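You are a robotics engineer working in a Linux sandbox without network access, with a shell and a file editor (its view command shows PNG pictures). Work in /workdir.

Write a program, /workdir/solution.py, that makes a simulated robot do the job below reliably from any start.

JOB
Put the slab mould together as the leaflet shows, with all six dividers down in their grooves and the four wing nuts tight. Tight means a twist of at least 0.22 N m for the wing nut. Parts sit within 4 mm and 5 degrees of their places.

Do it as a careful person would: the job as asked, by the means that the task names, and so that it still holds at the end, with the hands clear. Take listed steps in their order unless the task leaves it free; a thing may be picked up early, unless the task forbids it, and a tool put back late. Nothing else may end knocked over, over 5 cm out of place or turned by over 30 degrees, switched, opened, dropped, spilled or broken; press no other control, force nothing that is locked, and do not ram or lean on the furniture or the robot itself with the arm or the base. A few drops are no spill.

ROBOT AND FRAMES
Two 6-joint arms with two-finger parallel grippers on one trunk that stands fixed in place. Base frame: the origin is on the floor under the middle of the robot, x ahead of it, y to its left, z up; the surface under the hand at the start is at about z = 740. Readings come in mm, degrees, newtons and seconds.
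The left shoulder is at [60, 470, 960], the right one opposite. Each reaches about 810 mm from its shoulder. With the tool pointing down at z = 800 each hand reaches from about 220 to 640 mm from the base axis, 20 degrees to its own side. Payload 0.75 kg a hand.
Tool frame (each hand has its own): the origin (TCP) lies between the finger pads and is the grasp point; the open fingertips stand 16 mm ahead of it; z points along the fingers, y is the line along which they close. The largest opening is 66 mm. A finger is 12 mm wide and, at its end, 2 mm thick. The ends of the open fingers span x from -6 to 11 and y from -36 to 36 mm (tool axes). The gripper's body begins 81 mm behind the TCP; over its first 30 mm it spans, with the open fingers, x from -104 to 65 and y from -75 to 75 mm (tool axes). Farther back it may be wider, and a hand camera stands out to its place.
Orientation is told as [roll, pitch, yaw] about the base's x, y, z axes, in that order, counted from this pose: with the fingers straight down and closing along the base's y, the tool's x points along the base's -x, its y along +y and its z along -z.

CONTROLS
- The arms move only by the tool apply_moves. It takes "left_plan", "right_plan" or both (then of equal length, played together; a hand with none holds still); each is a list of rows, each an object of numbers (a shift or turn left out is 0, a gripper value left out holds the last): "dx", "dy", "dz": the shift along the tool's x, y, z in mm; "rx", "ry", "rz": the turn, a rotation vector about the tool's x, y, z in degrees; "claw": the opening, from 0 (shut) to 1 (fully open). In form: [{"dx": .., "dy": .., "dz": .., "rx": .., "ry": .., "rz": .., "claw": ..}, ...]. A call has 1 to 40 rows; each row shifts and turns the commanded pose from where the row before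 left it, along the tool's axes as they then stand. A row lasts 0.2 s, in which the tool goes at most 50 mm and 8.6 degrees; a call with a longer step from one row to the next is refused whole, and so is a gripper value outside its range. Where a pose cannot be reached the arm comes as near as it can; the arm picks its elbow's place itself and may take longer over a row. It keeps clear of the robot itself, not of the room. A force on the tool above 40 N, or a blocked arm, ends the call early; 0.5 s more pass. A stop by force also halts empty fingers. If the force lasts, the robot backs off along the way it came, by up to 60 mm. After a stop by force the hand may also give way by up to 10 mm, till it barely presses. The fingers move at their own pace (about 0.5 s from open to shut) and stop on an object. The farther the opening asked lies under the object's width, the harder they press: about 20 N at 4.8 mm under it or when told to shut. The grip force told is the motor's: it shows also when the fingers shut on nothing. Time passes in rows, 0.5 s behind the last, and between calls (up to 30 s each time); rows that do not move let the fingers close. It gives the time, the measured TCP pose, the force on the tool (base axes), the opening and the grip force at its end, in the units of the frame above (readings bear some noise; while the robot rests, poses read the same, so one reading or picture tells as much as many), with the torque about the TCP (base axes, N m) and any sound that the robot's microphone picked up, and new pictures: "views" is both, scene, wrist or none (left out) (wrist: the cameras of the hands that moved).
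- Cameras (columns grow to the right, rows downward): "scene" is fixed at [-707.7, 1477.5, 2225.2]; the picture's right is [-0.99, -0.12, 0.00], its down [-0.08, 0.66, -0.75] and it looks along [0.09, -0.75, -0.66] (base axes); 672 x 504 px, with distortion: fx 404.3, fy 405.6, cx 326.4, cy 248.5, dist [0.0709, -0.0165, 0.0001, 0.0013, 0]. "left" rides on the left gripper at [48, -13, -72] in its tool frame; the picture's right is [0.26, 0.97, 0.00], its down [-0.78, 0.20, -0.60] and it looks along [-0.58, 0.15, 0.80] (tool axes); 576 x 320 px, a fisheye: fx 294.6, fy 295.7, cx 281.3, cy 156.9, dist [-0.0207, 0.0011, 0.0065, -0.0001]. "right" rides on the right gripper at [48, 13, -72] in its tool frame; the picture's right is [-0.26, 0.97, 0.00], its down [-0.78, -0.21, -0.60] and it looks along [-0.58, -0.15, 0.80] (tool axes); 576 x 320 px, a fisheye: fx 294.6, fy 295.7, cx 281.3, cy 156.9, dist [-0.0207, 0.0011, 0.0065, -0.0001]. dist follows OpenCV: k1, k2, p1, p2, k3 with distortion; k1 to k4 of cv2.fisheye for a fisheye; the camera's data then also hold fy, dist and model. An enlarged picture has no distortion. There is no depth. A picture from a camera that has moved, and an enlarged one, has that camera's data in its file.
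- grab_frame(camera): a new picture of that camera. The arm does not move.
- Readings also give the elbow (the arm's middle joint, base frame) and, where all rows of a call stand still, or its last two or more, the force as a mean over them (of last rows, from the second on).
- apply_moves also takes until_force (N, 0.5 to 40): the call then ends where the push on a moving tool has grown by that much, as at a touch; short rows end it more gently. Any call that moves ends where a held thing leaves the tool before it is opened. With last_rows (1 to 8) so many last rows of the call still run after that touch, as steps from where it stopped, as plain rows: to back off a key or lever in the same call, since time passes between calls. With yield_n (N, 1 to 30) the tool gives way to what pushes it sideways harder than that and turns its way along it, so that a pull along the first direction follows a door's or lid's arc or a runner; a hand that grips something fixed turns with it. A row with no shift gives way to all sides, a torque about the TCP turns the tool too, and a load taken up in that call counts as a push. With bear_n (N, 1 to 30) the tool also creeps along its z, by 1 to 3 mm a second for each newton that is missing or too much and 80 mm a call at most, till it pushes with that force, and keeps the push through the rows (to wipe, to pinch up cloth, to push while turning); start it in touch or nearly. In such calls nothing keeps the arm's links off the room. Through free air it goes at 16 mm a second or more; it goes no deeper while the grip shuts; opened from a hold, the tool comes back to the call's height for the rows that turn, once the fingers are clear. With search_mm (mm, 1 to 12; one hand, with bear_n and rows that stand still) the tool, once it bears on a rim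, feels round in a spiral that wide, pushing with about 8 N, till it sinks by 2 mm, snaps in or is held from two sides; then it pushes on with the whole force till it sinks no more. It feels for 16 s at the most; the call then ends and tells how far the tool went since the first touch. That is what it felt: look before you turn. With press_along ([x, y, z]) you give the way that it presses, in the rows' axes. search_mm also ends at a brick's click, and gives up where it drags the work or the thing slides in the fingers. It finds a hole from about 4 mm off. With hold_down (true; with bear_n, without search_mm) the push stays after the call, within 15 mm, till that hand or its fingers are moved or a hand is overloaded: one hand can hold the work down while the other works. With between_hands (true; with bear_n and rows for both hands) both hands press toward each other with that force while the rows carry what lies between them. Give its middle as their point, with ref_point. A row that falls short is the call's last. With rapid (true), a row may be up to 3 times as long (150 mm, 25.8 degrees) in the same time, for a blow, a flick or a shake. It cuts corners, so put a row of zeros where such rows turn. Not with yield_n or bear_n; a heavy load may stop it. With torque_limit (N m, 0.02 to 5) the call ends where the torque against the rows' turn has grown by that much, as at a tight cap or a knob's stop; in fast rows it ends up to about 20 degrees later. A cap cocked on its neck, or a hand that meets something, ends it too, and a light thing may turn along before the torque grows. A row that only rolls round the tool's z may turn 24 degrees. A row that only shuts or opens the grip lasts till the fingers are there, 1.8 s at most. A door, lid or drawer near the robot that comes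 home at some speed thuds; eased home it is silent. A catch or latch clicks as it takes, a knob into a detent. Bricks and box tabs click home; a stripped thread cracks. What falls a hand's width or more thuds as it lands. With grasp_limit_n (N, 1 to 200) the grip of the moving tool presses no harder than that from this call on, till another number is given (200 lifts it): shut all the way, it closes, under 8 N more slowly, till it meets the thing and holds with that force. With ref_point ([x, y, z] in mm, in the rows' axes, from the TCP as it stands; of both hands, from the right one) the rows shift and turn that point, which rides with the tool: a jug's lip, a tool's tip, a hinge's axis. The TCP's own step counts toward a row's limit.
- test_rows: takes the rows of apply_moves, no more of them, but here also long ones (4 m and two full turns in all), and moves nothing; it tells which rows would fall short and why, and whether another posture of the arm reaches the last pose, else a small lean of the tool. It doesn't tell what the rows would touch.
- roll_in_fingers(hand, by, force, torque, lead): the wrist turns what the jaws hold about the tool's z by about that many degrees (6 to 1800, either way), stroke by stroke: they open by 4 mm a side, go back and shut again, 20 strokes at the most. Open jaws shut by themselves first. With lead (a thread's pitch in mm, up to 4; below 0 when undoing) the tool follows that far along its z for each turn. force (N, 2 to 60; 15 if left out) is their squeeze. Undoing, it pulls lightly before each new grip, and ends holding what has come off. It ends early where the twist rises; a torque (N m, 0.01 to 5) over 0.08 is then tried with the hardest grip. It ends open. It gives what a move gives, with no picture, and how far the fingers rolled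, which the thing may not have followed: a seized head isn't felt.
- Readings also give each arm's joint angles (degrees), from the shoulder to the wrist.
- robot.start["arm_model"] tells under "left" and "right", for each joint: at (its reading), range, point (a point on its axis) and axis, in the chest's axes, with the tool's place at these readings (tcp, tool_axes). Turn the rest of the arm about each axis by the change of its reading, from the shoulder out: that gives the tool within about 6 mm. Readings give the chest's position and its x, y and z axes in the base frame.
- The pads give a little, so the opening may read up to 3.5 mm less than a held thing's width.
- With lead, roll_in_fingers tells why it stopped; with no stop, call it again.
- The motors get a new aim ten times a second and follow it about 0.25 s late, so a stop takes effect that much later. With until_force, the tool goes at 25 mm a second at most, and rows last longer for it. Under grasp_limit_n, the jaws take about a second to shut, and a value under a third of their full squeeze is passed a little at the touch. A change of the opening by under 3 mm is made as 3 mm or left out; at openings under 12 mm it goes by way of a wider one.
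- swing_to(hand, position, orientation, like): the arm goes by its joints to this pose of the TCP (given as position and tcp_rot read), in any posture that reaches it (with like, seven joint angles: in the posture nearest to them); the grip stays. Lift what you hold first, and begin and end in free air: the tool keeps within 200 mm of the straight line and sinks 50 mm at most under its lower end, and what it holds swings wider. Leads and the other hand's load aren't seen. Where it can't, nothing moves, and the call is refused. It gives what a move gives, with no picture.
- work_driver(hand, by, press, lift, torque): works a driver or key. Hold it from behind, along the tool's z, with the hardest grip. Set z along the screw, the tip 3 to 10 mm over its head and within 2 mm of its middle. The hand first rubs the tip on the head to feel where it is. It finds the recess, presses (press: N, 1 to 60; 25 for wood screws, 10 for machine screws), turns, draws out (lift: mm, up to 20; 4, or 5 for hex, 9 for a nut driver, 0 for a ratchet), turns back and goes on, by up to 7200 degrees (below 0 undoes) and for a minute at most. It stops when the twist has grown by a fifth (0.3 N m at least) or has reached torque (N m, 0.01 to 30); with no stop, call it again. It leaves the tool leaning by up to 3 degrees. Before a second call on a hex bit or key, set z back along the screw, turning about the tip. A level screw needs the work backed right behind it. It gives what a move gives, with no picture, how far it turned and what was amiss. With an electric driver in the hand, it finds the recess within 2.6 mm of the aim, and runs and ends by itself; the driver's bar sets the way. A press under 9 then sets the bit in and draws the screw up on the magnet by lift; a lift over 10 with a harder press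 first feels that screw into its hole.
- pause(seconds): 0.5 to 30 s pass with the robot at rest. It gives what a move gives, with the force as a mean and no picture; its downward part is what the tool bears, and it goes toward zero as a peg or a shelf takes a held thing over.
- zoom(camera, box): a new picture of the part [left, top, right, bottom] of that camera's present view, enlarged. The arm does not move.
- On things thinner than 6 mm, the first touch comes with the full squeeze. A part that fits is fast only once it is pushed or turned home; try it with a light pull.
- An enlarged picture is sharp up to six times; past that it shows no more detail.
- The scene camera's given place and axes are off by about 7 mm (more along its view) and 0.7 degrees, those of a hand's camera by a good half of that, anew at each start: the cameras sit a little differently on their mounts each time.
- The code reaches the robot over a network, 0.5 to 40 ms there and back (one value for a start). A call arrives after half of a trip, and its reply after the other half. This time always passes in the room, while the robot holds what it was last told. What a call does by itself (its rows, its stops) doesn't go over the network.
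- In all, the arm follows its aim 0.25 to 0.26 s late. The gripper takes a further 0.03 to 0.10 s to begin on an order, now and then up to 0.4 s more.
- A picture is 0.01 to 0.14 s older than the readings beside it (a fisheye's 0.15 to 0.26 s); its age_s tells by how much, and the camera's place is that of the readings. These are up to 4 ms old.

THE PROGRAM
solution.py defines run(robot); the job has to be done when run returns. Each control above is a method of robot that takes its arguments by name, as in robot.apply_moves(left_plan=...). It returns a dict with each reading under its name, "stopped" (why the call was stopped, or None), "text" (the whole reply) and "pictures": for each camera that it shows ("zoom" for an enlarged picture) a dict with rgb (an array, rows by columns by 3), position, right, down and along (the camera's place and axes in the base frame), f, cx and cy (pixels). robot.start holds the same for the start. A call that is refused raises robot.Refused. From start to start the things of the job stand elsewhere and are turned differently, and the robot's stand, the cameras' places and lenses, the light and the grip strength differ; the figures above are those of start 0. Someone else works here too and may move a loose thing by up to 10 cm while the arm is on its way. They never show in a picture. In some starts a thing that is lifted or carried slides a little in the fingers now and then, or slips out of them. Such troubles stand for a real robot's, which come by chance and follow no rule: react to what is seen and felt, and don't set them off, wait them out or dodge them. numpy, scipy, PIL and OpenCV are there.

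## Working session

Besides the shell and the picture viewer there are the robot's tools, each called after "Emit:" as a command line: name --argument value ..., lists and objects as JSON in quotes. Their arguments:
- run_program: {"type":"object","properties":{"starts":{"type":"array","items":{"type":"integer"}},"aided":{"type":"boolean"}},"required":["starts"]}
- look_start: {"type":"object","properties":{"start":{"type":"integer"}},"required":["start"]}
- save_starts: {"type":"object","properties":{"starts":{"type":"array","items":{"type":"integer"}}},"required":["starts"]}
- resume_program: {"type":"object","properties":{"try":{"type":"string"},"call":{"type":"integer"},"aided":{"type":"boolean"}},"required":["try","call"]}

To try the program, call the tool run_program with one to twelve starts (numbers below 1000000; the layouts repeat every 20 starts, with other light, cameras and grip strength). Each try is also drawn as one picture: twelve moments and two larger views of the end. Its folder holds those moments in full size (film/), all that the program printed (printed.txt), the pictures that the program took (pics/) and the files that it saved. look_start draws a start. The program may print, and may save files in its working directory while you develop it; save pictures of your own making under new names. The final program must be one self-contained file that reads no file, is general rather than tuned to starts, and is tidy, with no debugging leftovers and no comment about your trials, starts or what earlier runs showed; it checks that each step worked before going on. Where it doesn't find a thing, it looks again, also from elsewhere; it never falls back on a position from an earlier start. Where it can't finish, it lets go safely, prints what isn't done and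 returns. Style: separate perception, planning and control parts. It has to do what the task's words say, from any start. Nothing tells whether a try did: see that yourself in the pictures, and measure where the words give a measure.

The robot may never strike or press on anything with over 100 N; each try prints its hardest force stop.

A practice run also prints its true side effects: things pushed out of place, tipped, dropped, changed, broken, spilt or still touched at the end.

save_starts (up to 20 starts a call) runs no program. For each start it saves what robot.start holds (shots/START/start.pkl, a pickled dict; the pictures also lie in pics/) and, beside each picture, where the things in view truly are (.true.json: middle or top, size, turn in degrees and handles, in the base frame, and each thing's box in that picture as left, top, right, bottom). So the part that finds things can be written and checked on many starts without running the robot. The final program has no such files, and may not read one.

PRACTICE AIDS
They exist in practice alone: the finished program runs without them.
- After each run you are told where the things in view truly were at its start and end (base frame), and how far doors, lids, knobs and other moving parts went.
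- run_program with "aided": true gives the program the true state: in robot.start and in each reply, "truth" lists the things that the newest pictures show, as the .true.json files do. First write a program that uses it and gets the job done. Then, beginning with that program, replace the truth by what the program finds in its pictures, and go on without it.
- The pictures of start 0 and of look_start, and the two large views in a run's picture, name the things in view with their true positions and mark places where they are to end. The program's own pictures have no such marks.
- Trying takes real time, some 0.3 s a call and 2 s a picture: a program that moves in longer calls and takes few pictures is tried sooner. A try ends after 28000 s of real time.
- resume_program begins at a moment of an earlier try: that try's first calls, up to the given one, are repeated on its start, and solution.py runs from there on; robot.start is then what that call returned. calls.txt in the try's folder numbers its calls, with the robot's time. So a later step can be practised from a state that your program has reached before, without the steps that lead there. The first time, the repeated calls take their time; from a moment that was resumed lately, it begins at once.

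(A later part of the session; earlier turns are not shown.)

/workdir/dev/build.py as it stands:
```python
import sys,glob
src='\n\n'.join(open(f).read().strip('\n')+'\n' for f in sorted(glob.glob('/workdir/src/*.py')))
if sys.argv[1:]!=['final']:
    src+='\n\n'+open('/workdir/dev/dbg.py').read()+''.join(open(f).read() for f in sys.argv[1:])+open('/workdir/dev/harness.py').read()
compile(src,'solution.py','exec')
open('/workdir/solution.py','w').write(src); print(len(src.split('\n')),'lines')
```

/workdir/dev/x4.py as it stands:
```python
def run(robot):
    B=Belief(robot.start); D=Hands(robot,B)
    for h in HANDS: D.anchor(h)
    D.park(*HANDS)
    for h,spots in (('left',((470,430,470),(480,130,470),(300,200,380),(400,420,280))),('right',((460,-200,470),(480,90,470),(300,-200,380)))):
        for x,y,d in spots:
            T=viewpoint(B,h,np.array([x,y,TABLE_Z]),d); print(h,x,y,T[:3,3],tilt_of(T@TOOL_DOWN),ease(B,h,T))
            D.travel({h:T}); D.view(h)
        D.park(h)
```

Emit:
run_program --starts '[0,1,2,3,4,5,6,7,8,9]' --aided true

```text
start 0: the program ran to its end; ended at 28 s after 19 calls; force stops 0; side effects: none; picture: runs/012_start0/film.png
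truly, at the start (base frame, mm): slab mould base middle [455.0, 31.0, 780.0], turned -86.0 degrees; mould side middle [412.0, 411.0, 775.0], turned 3.0 degrees; mould end middle [471.0, 318.0, 775.0], turned 3.0 degrees; long divider middle [379.0, -191.0, 775.0], turned 5.0 degrees; mould side middle [414.0, 361.0, 775.0], turned 3.0 degrees; mould end middle [474.0, 274.0, 775.0], turned 3.0 degrees; long divider middle [382.0, -230.0, 775.0], turned 5.0 degrees; short divider middle [385.0, -270.0, 775.0], turned 5.0 degrees; short divider middle [389.0, -310.0, 775.0], turned 5.0 degrees; short divider middle [392.0, -350.0, 775.0], turned 5.0 degrees; short divider middle [396.0, -390.0, 775.0], turned 5.0 degrees; wing nut middle [348.0, 314.0, 762.0], turned 3.0 degrees; wing nut middle [351.0, 267.0, 762.0], turned 3.0 degrees; wing nut middle [292.0, 311.0, 762.0], turned 3.0 degrees; wing nut middle [273.0, 242.0, 758.0], turned -9.0 degrees; divider holder middle [387.0, -290.0, 752.0], turned -85.0 degrees
truly, at the end (base frame, mm): slab mould base middle [455.0, 31.0, 780.0], turned -86.0 degrees; mould side middle [412.0, 411.0, 775.0], turned 3.0 degrees; mould end middle [471.0, 318.0, 775.0], turned 3.0 degrees; long divider middle [379.0, -191.0, 775.0], turned 5.0 degrees; mould side middle [414.0, 361.0, 775.0], turned 3.0 degrees; mould end middle [474.0, 274.0, 775.0], turned 3.0 degrees; long divider middle [382.0, -230.0, 775.0], turned 5.0 degrees; short divider middle [385.0, -270.0, 775.0], turned 5.0 degrees; short divider middle [389.0, -310.0, 775.0], turned 5.0 degrees; short divider middle [392.0, -350.0, 775.0], turned 5.0 degrees; short divider middle [396.0, -390.0, 775.0], turned 5.0 degrees; wing nut middle [348.0, 314.0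, 762.0], turned 3.0 degrees; wing nut middle [351.0, 267.0, 762.0], turned 3.0 degrees; wing nut middle [292.0, 311.0, 762.0], turned 3.0 degrees; wing nut middle [273.0, 242.0, 758.0], turned -9.0 degrees; wall holder middle [415.0, 341.0, 752.0], turned -87.0 degrees
left 470 430 [ 353.59  392.35 1101.67] 12.000000000539135 26.918461717088206
left 480 130 [ 342.7   178.39 1092.96] 8.000000000815385 25.55737951569344
left 300 200 [ 255.7   194.32 1028.38] 24.000000000257366 27.75997072511018
left 400 420 [395.08 396.8  930.37] 28.00000000021551 52.89058131976711
right 460 -200 [ 317.94 -236.86 1092.76] 8.000000000815385 34.89500925786746
right 480 90 [ 315.64  -47.6  1056.29] 4.000000001638912 34.42037967101567
right 300 -200 [ 254.82 -195.04 1028.53] 24.000000000257366 27.903742631134264

start 1: the program ran to its end; ended at 27 s after 19 calls; force stops 0; side effects: none; picture: runs/012_start1/film.png
truly, at the start (base frame, mm): slab mould base middle [544.0, 28.0, 780.0], turned 9.0 degrees; mould side middle [556.0, 453.0, 775.0], turned 1.0 degrees; mould end middle [613.0, 359.0, 775.0], turned 1.0 degrees; long divider middle [526.0, -152.0, 775.0], turned 4.0 degrees; mould side middle [557.0, 403.0, 775.0], turned 1.0 degrees; mould end middle [614.0, 315.0, 775.0], turned 1.0 degrees; long divider middle [528.0, -192.0, 775.0], turned 4.0 degrees; short divider middle [531.0, -232.0, 775.0], turned 4.0 degrees; short divider middle [534.0, -272.0, 775.0], turned 4.0 degrees; short divider middle [537.0, -312.0, 775.0], turned 4.0 degrees; short divider middle [540.0, -352.0, 775.0], turned 4.0 degrees; wing nut middle [490.0, 358.0, 762.0], turned 1.0 degrees; wing nut middle [491.0, 311.0, 762.0], turned 1.0 degrees; wing nut middle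 [433.0, 356.0, 762.0], turned 1.0 degrees; wing nut middle [422.0, 277.0, 750.0], turned -118.0 degrees; divider holder middle [533.0, -252.0, 752.0], turned -86.0 degrees
truly, at the end (base frame, mm): slab mould base middle [544.0, 28.0, 780.0], turned 9.0 degrees; mould side middle [556.0, 453.0, 775.0], turned 1.0 degrees; mould end middle [613.0, 359.0, 775.0], turned 1.0 degrees; long divider middle [526.0, -152.0, 775.0], turned 4.0 degrees; mould side middle [557.0, 403.0, 775.0], turned 1.0 degrees; mould end middle [614.0, 315.0, 775.0], turned 1.0 degrees; long divider middle [528.0, -192.0, 775.0], turned 4.0 degrees; short divider middle [531.0, -232.0, 775.0], turned 4.0 degrees; short divider middle [534.0, -272.0, 775.0], turned 4.0 degrees; short divider middle [537.0, -312.0, 775.0], turned 4.0 degrees; short divider middle [540.0, -352.0, 775.0], turned 4.0 degrees; wing nut middle [490.0, 358.0, 762.0], turned 1.0 degrees; wing nut middle [491.0, 311.0, 762.0], turned 1.0 degrees; wing nut middle [433.0, 356.0, 762.0], turned 1.0 degrees; wing nut middle [422.0, 277.0, 750.0], turned -118.0 degrees; wall holder middle [557.0, 383.0, 752.0], turned -89.0 degrees
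left 470 430 [ 353.97  392.02 1102.06] 12.000000000539135 26.74033049307505
left 480 130 [ 342.82  177.93 1093.38] 8.000000000815385 25.29336526256367
left 300 200 [ 255.68  193.73 1028.66] 24.000000000257366 27.59098746900557
left 400 420 [395.37 396.21 930.6 ] 28.00000000021551 52.73628667434622
right 460 -200 [ 319.44 -235.84 1092.61] 8.000000000815385 34.763993185826365
right 480 90 [ 316.72  -46.14 1056.51] 4.000000001638912 32.759056005519824
right 300 -200 [ 255.93 -193.74 1027.87] 24.000000000257366 27.873957595621135

start 2: the program ran to its end; ended at 28 s after 19 calls; force stops 0; side effects: none; picture: runs/012_start2/film.png
truly, at the start (base frame, mm): slab mould base middle [491.0, 84.0, 780.0], turned -90.0 degrees; mould side middle [476.0, 453.0, 775.0], turned -12.0 degrees; mould end middle [510.0, 348.0, 775.0], turned -12.0 degrees; long divider middle [435.0, -150.0, 775.0], turned 8.0 degrees; mould side middle [466.0, 404.0, 775.0], turned -12.0 degrees; mould end middle [502.0, 305.0, 775.0], turned -12.0 degrees; long divider middle [440.0, -190.0, 775.0], turned 8.0 degrees; short divider middle [446.0, -230.0, 775.0], turned 8.0 degrees; short divider middle [451.0, -269.0, 775.0], turned 8.0 degrees; short divider middle [456.0, -309.0, 775.0], turned 8.0 degrees; short divider middle [462.0, -349.0, 775.0], turned 8.0 degrees; wing nut middle [390.0, 375.0, 762.0], turned -12.0 degrees; wing nut middle [381.0, 329.0, 762.0], turned -12.0 degrees; wing nut middle [320.0, 378.0, 758.0], turned -83.0 degrees; wing nut middle [311.0, 311.0, 750.0], turned 98.0 degrees; wall holder middle [462.0, 385.0, 752.0], turned -102.0 degrees
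truly, at the end (base frame, mm): slab mould base middle [491.0, 84.0, 780.0], turned -90.0 degrees; mould side middle [476.0, 453.0, 775.0], turned -12.0 degrees; mould end middle [510.0, 348.0, 775.0], turned -12.0 degrees; long divider middle [435.0, -150.0, 775.0], turned 8.0 degrees; mould side middle [466.0, 404.0, 775.0], turned -12.0 degrees; mould end middle [502.0, 305.0, 775.0], turned -12.0 degrees; long divider middle [440.0, -190.0, 775.0], turned 8.0 degrees; short divider middle [446.0, -230.0, 775.0], turned 8.0 degrees; short divider middle [451.0, -269.0, 775.0], turned 8.0 degrees; short divider middle [456.0, -309.0, 775.0], turned 8.0 degrees; short divider middle [462.0, -349.0, 775.0], turned 8.0 degrees; wing nut middle [390.0, 375.0, 762.0], turned -12.0 degrees; wing nut middle [381.0, 329.0, 762.0], turned -12.0 degrees; wing nut middle [320.0, 378.0, 758.0], turned -83.0 degrees; wing nut middle [311.0, 311.0, 750.0], turned 98.0 degrees; wall holder middle [462.0, 385.0, 752.0], turned -102.0 degrees
left 470 430 [ 353.97  391.64 1102.54] 12.000000000539135 26.563201685243172
left 480 130 [ 342.58  177.63 1093.86] 8.000000000815385 25.079150852969406
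left 300 200 [ 255.46  193.4  1029.11] 24.000000000257366 27.41690650935999
left 400 420 [395.41 395.81 931.04] 28.00000000021551 52.581940496111656
right 460 -200 [ 319.56 -235.86 1092.94] 8.000000000815385 34.63162586010074
right 480 90 [ 316.81  -46.18 1056.85] 4.000000001638912 32.57742442356641
right 300 -200 [ 256.03 -193.71 1028.15] 24.000000000257366 27.763508606967264

start 3: the program ran to its end; ended at 27 s after 19 calls; force stops 0; side effects: none; picture: runs/012_start3/film.png
truly, at the start (base frame, mm): slab mould base middle [465.0, 113.0, 780.0], turned -91.0 degrees; mould side middle [414.0, 487.0, 775.0], turned -5.0 degrees; mould end middle [461.0, 387.0, 775.0], turned -5.0 degrees; long divider middle [412.0, -98.0, 775.0], turned -3.0 degrees; mould side middle [410.0, 437.0, 775.0], turned -5.0 degrees; mould end middle [457.0, 343.0, 775.0], turned -5.0 degrees; long divider middle [410.0, -138.0, 775.0], turned -3.0 degrees; short divider middle [407.0, -178.0, 775.0], turned -3.0 degrees; short divider middle [405.0, -218.0, 775.0], turned -3.0 degrees; short divider middle [403.0, -258.0, 775.0], turned -3.0 degrees; short divider middle [400.0, -298.0, 775.0], turned -3.0 degrees; wing nut middle [338.0, 399.0, 762.0], turned -5.0 degrees; wing nut middle [328.0, 345.0, 758.0], turned -105.0 degrees; wing nut middle [282.0, 403.0, 762.0], turned -5.0 degrees; wing nut middle [269.0, 325.0, 750.0], turned 87.0 degrees; divider holder middle [406.0, -198.0, 752.0], turned -93.0 degrees
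truly, at the end (base frame, mm): slab mould base middle [465.0, 113.0, 780.0], turned -91.0 degrees; mould side middle [414.0, 487.0, 775.0], turned -5.0 degrees; mould end middle [461.0, 387.0, 775.0], turned -5.0 degrees; long divider middle [412.0, -98.0, 775.0], turned -3.0 degrees; mould side middle [410.0, 437.0, 775.0], turned -5.0 degrees; mould end middle [457.0, 343.0, 775.0], turned -5.0 degrees; long divider middle [410.0, -138.0, 775.0], turned -3.0 degrees; short divider middle [407.0, -178.0, 775.0], turned -3.0 degrees; short divider middle [405.0, -218.0, 775.0], turned -3.0 degrees; short divider middle [403.0, -258.0, 775.0], turned -3.0 degrees; short divider middle [400.0, -298.0, 775.0], turned -3.0 degrees; wing nut middle [338.0, 399.0, 762.0], turned -5.0 degrees; wing nut middle [328.0, 345.0, 758.0], turned -105.0 degrees; wing nut middle [282.0, 403.0, 762.0], turned -5.0 degrees; wing nut middle [269.0, 325.0, 750.0], turned 87.0 degrees; wall holder middle [408.0, 417.0, 752.0], turned -95.0 degrees
left 470 430 [ 353.09  392.29 1101.53] 12.000000000539135 27.00352277750372
left 480 130 [ 342.26  178.6  1092.79] 8.000000000815385 25.740489644257934
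left 300 200 [ 255.42  194.45 1028.37] 24.000000000257366 27.811670955602125
left 400 420 [395.01 396.67 930.39] 28.00000000021551 52.89570582806536
right 460 -200 [ 317.52 -236.01 1092.56] 8.000000000815385 34.93278033716916
right 480 90 [ 314.99  -46.9  1056.12] 4.000000001638912 34.279591353940646
right 300 -200 [ 254.19 -194.22 1028.3 ] 24.000000000257366 27.931627244053203

start 4: the program ran to its end; ended at 27 s after 19 calls; force stops 0; side effects: none; picture: runs/012_start4/film.png
truly, at the start (base frame, mm): slab mould base middle [543.0, 158.0, 780.0], turned -89.0 degrees; mould side middle [518.0, 555.0, 775.0], turned -11.0 degrees; mould end middle [553.0, 450.0, 775.0], turned -11.0 degrees; long divider middle [513.0, -52.0, 775.0], turned -1.0 degrees; mould side middle [508.0, 506.0, 775.0], turned -11.0 degrees; mould end middle [545.0, 407.0, 775.0], turned -11.0 degrees; long divider middle [512.0, -92.0, 775.0], turned -1.0 degrees; short divider middle [511.0, -132.0, 775.0], turned -1.0 degrees; short divider middle [510.0, -172.0, 775.0], turned -1.0 degrees; short divider middle [509.0, -212.0, 775.0], turned -1.0 degrees; short divider middle [508.0, -252.0, 775.0], turned -1.0 degrees; wing nut middle [516.0, 380.0, 751.0], turned 174.0 degrees; wing nut middle [424.0, 430.0, 762.0], turned -11.0 degrees; wing nut middle [416.0, 478.0, 758.0], turned 139.0 degrees; wing nut middle [360.0, 466.0, 758.0], turned -122.0 degrees; divider holder middle [510.0, -152.0, 752.0], turned -91.0 degrees
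truly, at the end (base frame, mm): slab mould base middle [543.0, 158.0, 780.0], turned -89.0 degrees; mould side middle [518.0, 555.0, 775.0], turned -11.0 degrees; mould end middle [553.0, 450.0, 775.0], turned -11.0 degrees; long divider middle [513.0, -52.0, 775.0], turned -1.0 degrees; mould side middle [508.0, 506.0, 775.0], turned -11.0 degrees; mould end middle [545.0, 407.0, 775.0], turned -11.0 degrees; long divider middle [512.0, -92.0, 775.0], turned -1.0 degrees; short divider middle [511.0, -132.0, 775.0], turned -1.0 degrees; short divider middle [510.0, -172.0, 775.0], turned -1.0 degrees; short divider middle [509.0, -212.0, 775.0], turned -1.0 degrees; short divider middle [508.0, -252.0, 775.0], turned -1.0 degrees; wing nut middle [516.0, 380.0, 751.0], turned 174.0 degrees; wing nut middle [424.0, 430.0, 762.0], turned -11.0 degrees; wing nut middle [416.0, 478.0, 758.0], turned 139.0 degrees; wing nut middle [360.0, 466.0, 758.0], turned -122.0 degrees; wall holder middle [504.0, 486.0, 752.0], turned -101.0 degrees
left 470 430 [ 353.81  392.41 1101.57] 12.000000000539135 26.953833919259665
left 480 130 [ 342.92  178.32 1092.88] 8.000000000815385 25.569675352992107
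left 300 200 [ 255.94  194.17 1028.24] 24.000000000257366 27.777561291021954
left 400 420 [395.43 396.82 930.22] 28.00000000021551 52.87652717883796
right 460 -200 [ 317.66 -236.32 1093.18] 8.000000000815385 34.69642997792948
right 480 90 [ 315.15  -47.25 1056.71] 4.000000001638912 34.14762653140701
right 300 -200 [ 254.54 -194.48 1028.92] 24.000000000257366 27.7027387884618

start 5: the program ran to its end; ended at 28 s after 19 calls; force stops 0; side effects: none; picture: runs/012_start5/film.png
truly, at the start (base frame, mm): slab mould base middle [537.0, 194.0, 780.0], turned -92.0 degrees; mould side middle [480.0, 560.0, 775.0], turned 9.0 degrees; mould end middle [550.0, 474.0, 775.0], turned 9.0 degrees; long divider middle [512.0, -43.0, 775.0], turned 8.0 degrees; mould side middle [488.0, 511.0, 775.0], turned 9.0 degrees; mould end middle [557.0, 431.0, 775.0], turned 9.0 degrees; long divider middle [518.0, -83.0, 775.0], turned 8.0 degrees; short divider middle [524.0, -122.0, 775.0], turned 8.0 degrees; short divider middle [530.0, -162.0, 775.0], turned 8.0 degrees; short divider middle [536.0, -201.0, 775.0], turned 8.0 degrees; short divider middle [542.0, -241.0, 775.0], turned 8.0 degrees; wing nut middle [428.0, 456.0, 762.0], turned 9.0 degrees; wing nut middle [436.0, 410.0, 762.0], turned 9.0 degrees; wing nut middle [361.0, 446.0, 758.0], turned -14.0 degrees; wing nut middle [379.0, 401.0, 762.0], turned 9.0 degrees; divider holder middle [527.0, -142.0, 752.0], turned -82.0 degrees
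truly, at the end (base frame, mm): slab mould base middle [537.0, 194.0, 780.0], turned -92.0 degrees; mould side middle [480.0, 560.0, 775.0], turned 9.0 degrees; mould end middle [550.0, 474.0, 775.0], turned 9.0 degrees; long divider middle [512.0, -43.0, 775.0], turned 8.0 degrees; mould side middle [488.0, 511.0, 775.0], turned 9.0 degrees; mould end middle [557.0, 431.0, 775.0], turned 9.0 degrees; long divider middle [518.0, -83.0, 775.0], turned 8.0 degrees; short divider middle [524.0, -122.0, 775.0], turned 8.0 degrees; short divider middle [530.0, -162.0, 775.0], turned 8.0 degrees; short divider middle [536.0, -201.0, 775.0], turned 8.0 degrees; short divider middle [542.0, -241.0, 775.0], turned 8.0 degrees; wing nut middle [428.0, 456.0, 762.0], turned 9.0 degrees; wing nut middle [436.0, 410.0, 762.0], turned 9.0 degrees; wing nut middle [361.0, 446.0, 758.0], turned -14.0 degrees; wing nut middle [379.0, 401.0, 762.0], turned 9.0 degrees; wall holder middle [491.0, 491.0, 752.0], turned -81.0 degrees
left 470 430 [ 354.99  391.65 1102.07] 12.000000000539135 26.686467456558546
left 480 130 [ 343.47  177.05 1093.46] 8.000000000815385 25.025220193158646
left 300 200 [ 256.2   192.93 1028.45] 24.000000000257366 27.52991815798967
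left 400 420 [396.19 396.08 930.34] 28.00000000021551 52.669132838498314
right 460 -200 [ 318.9  -235.5  1092.84] 8.000000000815385 34.67818246059866
right 480 90 [ 316.08  -46.03 1056.69] 4.000000001638912 32.87423761274238
right 300 -200 [ 255.28 -193.55 1028.15] 24.000000000257366 27.79662684789875

start 6: the program ran to its end; ended at 28 s after 19 calls; force stops 0; side effects: none; picture: runs/012_start6/film.png
truly, at the start (base frame, mm): slab mould base middle [433.0, 139.0, 780.0], turned -88.0 degrees; mould side middle [413.0, 504.0, 775.0], turned -1.0 degrees; mould end middle [466.0, 407.0, 775.0], turned -1.0 degrees; long divider middle [452.0, -97.0, 775.0], turned -11.0 degrees; mould side middle [412.0, 454.0, 775.0], turned -1.0 degrees; mould end middle [465.0, 363.0, 775.0], turned -1.0 degrees; long divider middle [444.0, -136.0, 775.0], turned -11.0 degrees; short divider middle [437.0, -175.0, 775.0], turned -11.0 degrees; short divider middle [429.0, -215.0, 775.0], turned -11.0 degrees; short divider middle [422.0, -254.0, 775.0], turned -11.0 degrees; short divider middle [414.0, -293.0, 775.0], turned -11.0 degrees; wing nut middle [343.0, 412.0, 762.0], turned -1.0 degrees; wing nut middle [342.0, 365.0, 762.0], turned -1.0 degrees; wing nut middle [286.0, 413.0, 762.0], turned -1.0 degrees; wing nut middle [280.0, 345.0, 758.0], turned 170.0 degrees; divider holder middle [433.0, -195.0, 752.0], turned -101.0 degrees
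truly, at the end (base frame, mm): slab mould base middle [433.0, 139.0, 780.0], turned -88.0 degrees; mould side middle [413.0, 504.0, 775.0], turned -1.0 degrees; mould end middle [466.0, 407.0, 775.0], turned -1.0 degrees; long divider middle [452.0, -97.0, 775.0], turned -11.0 degrees; mould side middle [412.0, 454.0, 775.0], turned -1.0 degrees; mould end middle [465.0, 363.0, 775.0], turned -1.0 degrees; long divider middle [444.0, -136.0, 775.0], turned -11.0 degrees; short divider middle [437.0, -175.0, 775.0], turned -11.0 degrees; short divider middle [429.0, -215.0, 775.0], turned -11.0 degrees; short divider middle [422.0, -254.0, 775.0], turned -11.0 degrees; short divider middle [414.0, -293.0, 775.0], turned -11.0 degrees; wing nut middle [343.0, 412.0, 762.0], turned -1.0 degrees; wing nut middle [342.0, 365.0, 762.0], turned -1.0 degrees; wing nut middle [286.0, 413.0, 762.0], turned -1.0 degrees; wing nut middle [280.0, 345.0, 758.0], turned 170.0 degrees; wall holder middle [411.0, 434.0, 752.0], turned -91.0 degrees
left 470 430 [ 353.77  392.43 1102.07] 12.000000000539135 26.768630051571705
left 480 130 [ 342.88  178.38 1093.38] 8.000000000815385 25.36063080347853
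left 300 200 [ 255.85  194.03 1028.72] 24.000000000257366 27.603631223105225
left 400 420 [395.43 396.46 930.67] 28.00000000021551 52.73329702735538
right 460 -200 [ 318.22 -235.14 1092.89] 8.000000000815385 34.6985147182651
right 480 90 [ 315.32  -45.92 1056.66] 4.000000001638912 33.13727305104578
right 300 -200 [ 254.72 -193.39 1028.33] 24.000000000257366 27.777761237935238

start 7: the program ran to its end; ended at 27 s after 19 calls; force stops 0; side effects: none; picture: runs/012_start7/film.png
truly, at the start (base frame, mm): slab mould base middle [521.0, 41.0, 780.0], turned -92.0 degrees; mould side middle [522.0, 397.0, 775.0], turned 1.0 degrees; mould end middle [578.0, 302.0, 775.0], turned 1.0 degrees; long divider middle [489.0, -192.0, 775.0], turned -8.0 degrees; mould side middle [523.0, 347.0, 775.0], turned 1.0 degrees; mould end middle [579.0, 258.0, 775.0], turned 1.0 degrees; long divider middle [484.0, -231.0, 775.0], turned -8.0 degrees; short divider middle [478.0, -271.0, 775.0], turned -8.0 degrees; short divider middle [473.0, -310.0, 775.0], turned -8.0 degrees; short divider middle [467.0, -350.0, 775.0], turned -8.0 degrees; short divider middle [462.0, -390.0, 775.0], turned -8.0 degrees; wing nut middle [455.0, 302.0, 762.0], turned 1.0 degrees; wing nut middle [456.0, 255.0, 762.0], turned 1.0 degrees; wing nut middle [398.0, 302.0, 762.0], turned 1.0 degrees; wing nut middle [359.0, 229.0, 750.0], turned 6.0 degrees; divider holder middle [475.0, -291.0, 752.0], turned -98.0 degrees
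truly, at the end (base frame, mm): slab mould base middle [521.0, 41.0, 780.0], turned -92.0 degrees; mould side middle [522.0, 397.0, 775.0], turned 1.0 degrees; mould end middle [578.0, 302.0, 775.0], turned 1.0 degrees; long divider middle [489.0, -192.0, 775.0], turned -8.0 degrees; mould side middle [523.0, 347.0, 775.0], turned 1.0 degrees; mould end middle [579.0, 258.0, 775.0], turned 1.0 degrees; long divider middle [484.0, -231.0, 775.0], turned -8.0 degrees; short divider middle [478.0, -271.0, 775.0], turned -8.0 degrees; short divider middle [473.0, -310.0, 775.0], turned -8.0 degrees; short divider middle [467.0, -350.0, 775.0], turned -8.0 degrees; short divider middle [462.0, -390.0, 775.0], turned -8.0 degrees; wing nut middle [455.0, 302.0, 762.0], turned 1.0 degrees; wing nut middle [456.0, 255.0, 762.0], turned 1.0 degrees; wing nut middle [398.0, 302.0, 762.0], turned 1.0 degrees; wing nut middle [359.0, 229.0, 750.0], turned 6.0 degrees; divider holder middle [475.0, -291.0, 752.0], turned -98.0 degrees
left 470 430 [ 352.87  392.55 1101.61] 12.000000000539135 26.98450131751366
left 480 130 [ 342.22  178.95 1092.85] 8.000000000815385 25.777567053296394
left 300 200 [ 255.39  194.81 1028.48] 24.000000000257366 27.80922781713258
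left 400 420 [394.71 396.91 930.52] 28.00000000021551 52.912983890685325
right 460 -200 [ 318.05 -236.84 1092.99] 8.000000000815385 34.77843926767076
right 480 90 [ 315.71  -47.58 1056.53] 4.000000001638912 34.240956818501445
right 300 -200 [ 254.94 -194.96 1028.71] 24.000000000257366 27.80170259775568

start 8: the program ran to its end; ended at 27 s after 19 calls; force stops 0; side effects: none; picture: runs/012_start8/film.png
truly, at the start (base frame, mm): slab mould base middle [465.0, 55.0, 780.0], turned -93.0 degrees; mould side middle [460.0, 440.0, 775.0], turned 0.0 degrees; mould end middle [515.0, 344.0, 775.0], turned 0.0 degrees; long divider middle [459.0, -151.0, 775.0], turned -2.0 degrees; mould side middle [460.0, 390.0, 775.0], turned 0.0 degrees; mould end middle [515.0, 300.0, 775.0], turned 0.0 degrees; long divider middle [458.0, -191.0, 775.0], turned -2.0 degrees; short divider middle [457.0, -231.0, 775.0], turned -2.0 degrees; short divider middle [456.0, -271.0, 775.0], turned -2.0 degrees; short divider middle [455.0, -311.0, 775.0], turned -2.0 degrees; short divider middle [454.0, -351.0, 775.0], turned -2.0 degrees; wing nut middle [357.0, 342.0, 758.0], turned 105.0 degrees; wing nut middle [392.0, 299.0, 762.0], turned 0.0 degrees; wing nut middle [341.0, 266.0, 751.0], turned 178.0 degrees; wing nut middle [295.0, 356.0, 750.0], turned -7.0 degrees; divider holder middle [456.0, -251.0, 752.0], turned -92.0 degrees
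truly, at the end (base frame, mm): slab mould base middle [465.0, 55.0, 780.0], turned -93.0 degrees; mould side middle [460.0, 440.0, 775.0], turned 0.0 degrees; mould end middle [515.0, 344.0, 775.0], turned 0.0 degrees; long divider middle [459.0, -151.0, 775.0], turned -2.0 degrees; mould side middle [460.0, 390.0, 775.0], turned 0.0 degrees; mould end middle [515.0, 300.0, 775.0], turned 0.0 degrees; long divider middle [458.0, -191.0, 775.0], turned -2.0 degrees; short divider middle [457.0, -231.0, 775.0], turned -2.0 degrees; short divider middle [456.0, -271.0, 775.0], turned -2.0 degrees; short divider middle [455.0, -311.0, 775.0], turned -2.0 degrees; short divider middle [454.0, -351.0, 775.0], turned -2.0 degrees; wing nut middle [357.0, 342.0, 758.0], turned 105.0 degrees; wing nut middle [341.0, 266.0, 751.0], turned 178.0 degrees; wing nut middle [295.0, 356.0, 750.0], turned -7.0 degrees; wall holder middle [460.0, 370.0, 752.0], turned -90.0 degrees; divider holder middle [456.0, -251.0, 752.0], turned -92.0 degrees
left 470 430 [ 353.93  391.77 1101.58] 12.000000000539135 26.939406467348903
left 480 130 [ 342.68  177.72 1092.9 ] 8.000000000815385 25.50558947188196
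left 300 200 [ 255.64  193.64 1028.23] 24.000000000257366 27.75199139987953
left 400 420 [395.57 396.28 930.2 ] 28.00000000021551 52.8405092371589
right 460 -200 [ 317.94 -235.85 1092.82] 8.000000000815385 34.802457863236384
right 480 90 [ 315.3   -46.66 1056.46] 4.000000001638912 33.7852599055924
right 300 -200 [ 254.52 -194.01 1028.42] 24.000000000257366 27.847677672472116

start 9: the program ran to its end; ended at 28 s after 19 calls; force stops 0; side effects: none; picture: runs/012_start9/film.png
truly, at the start (base frame, mm): slab mould base middle [473.0, 72.0, 780.0], turned -83.0 degrees; mould side middle [429.0, 466.0, 775.0], turned 0.0 degrees; mould end middle [484.0, 370.0, 775.0], turned 0.0 degrees; long divider middle [472.0, -152.0, 775.0], turned 0.0 degrees; mould side middle [429.0, 416.0, 775.0], turned 0.0 degrees; mould end middle [484.0, 326.0, 775.0], turned 0.0 degrees; long divider middle [472.0, -192.0, 775.0], turned 0.0 degrees; short divider middle [472.0, -232.0, 775.0], turned 0.0 degrees; short divider middle [472.0, -272.0, 775.0], turned 0.0 degrees; short divider middle [472.0, -312.0, 775.0], turned 0.0 degrees; short divider middle [472.0, -352.0, 775.0], turned 0.0 degrees; wing nut middle [361.0, 372.0, 762.0], turned 0.0 degrees; wing nut middle [361.0, 325.0, 762.0], turned 0.0 degrees; wing nut middle [304.0, 372.0, 762.0], turned 0.0 degrees; wing nut middle [304.0, 325.0, 762.0], turned 0.0 degrees; divider holder middle [472.0, -252.0, 752.0], turned -90.0 degrees
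truly, at the end (base frame, mm): slab mould base middle [473.0, 72.0, 780.0], turned -83.0 degrees; mould side middle [429.0, 466.0, 775.0], turned 0.0 degrees; mould end middle [484.0, 370.0, 775.0], turned 0.0 degrees; long divider middle [472.0, -152.0, 775.0], turned 0.0 degrees; mould side middle [429.0, 416.0, 775.0], turned 0.0 degrees; mould end middle [484.0, 326.0, 775.0], turned 0.0 degrees; long divider middle [472.0, -192.0, 775.0], turned 0.0 degrees; short divider middle [472.0, -232.0, 775.0], turned 0.0 degrees; short divider middle [472.0, -272.0, 775.0], turned 0.0 degrees; short divider middle [472.0, -312.0, 775.0], turned 0.0 degrees; short divider middle [472.0, -352.0, 775.0], turned 0.0 degrees; wing nut middle [361.0, 372.0, 762.0], turned 0.0 degrees; wing nut middle [361.0, 325.0, 762.0], turned 0.0 degrees; wing nut middle [304.0, 372.0, 762.0], turned 0.0 degrees; wing nut middle [304.0, 325.0, 762.0], turned 0.0 degrees; wall holder middle [429.0, 396.0, 752.0], turned -90.0 degrees
left 470 430 [ 354.11  391.63 1101.79] 12.000000000539135 26.857651660580473
left 480 130 [ 342.73  177.51 1093.12] 8.000000000815385 25.376130839658003
left 300 200 [ 255.58  193.42 1028.37] 24.000000000257366 27.688872307830195
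left 400 420 [395.55 396.01 930.32] 28.00000000021551 52.80740917766707
right 460 -200 [ 318.96 -235.01 1093.15] 8.000000000815385 34.51710710917408
right 480 90 [ 315.93  -45.6  1057.05] 4.000000001638912 32.432566913814185
right 300 -200 [ 255.29 -193.06 1028.36] 24.000000000257366 27.657201168998967
```

```bash
cd /workdir; sed -i 's/; print(h,x,y,T.*$//' dev/x4.py; python3 dev/build.py dev/x4.py
```

```text
1313 lines
```

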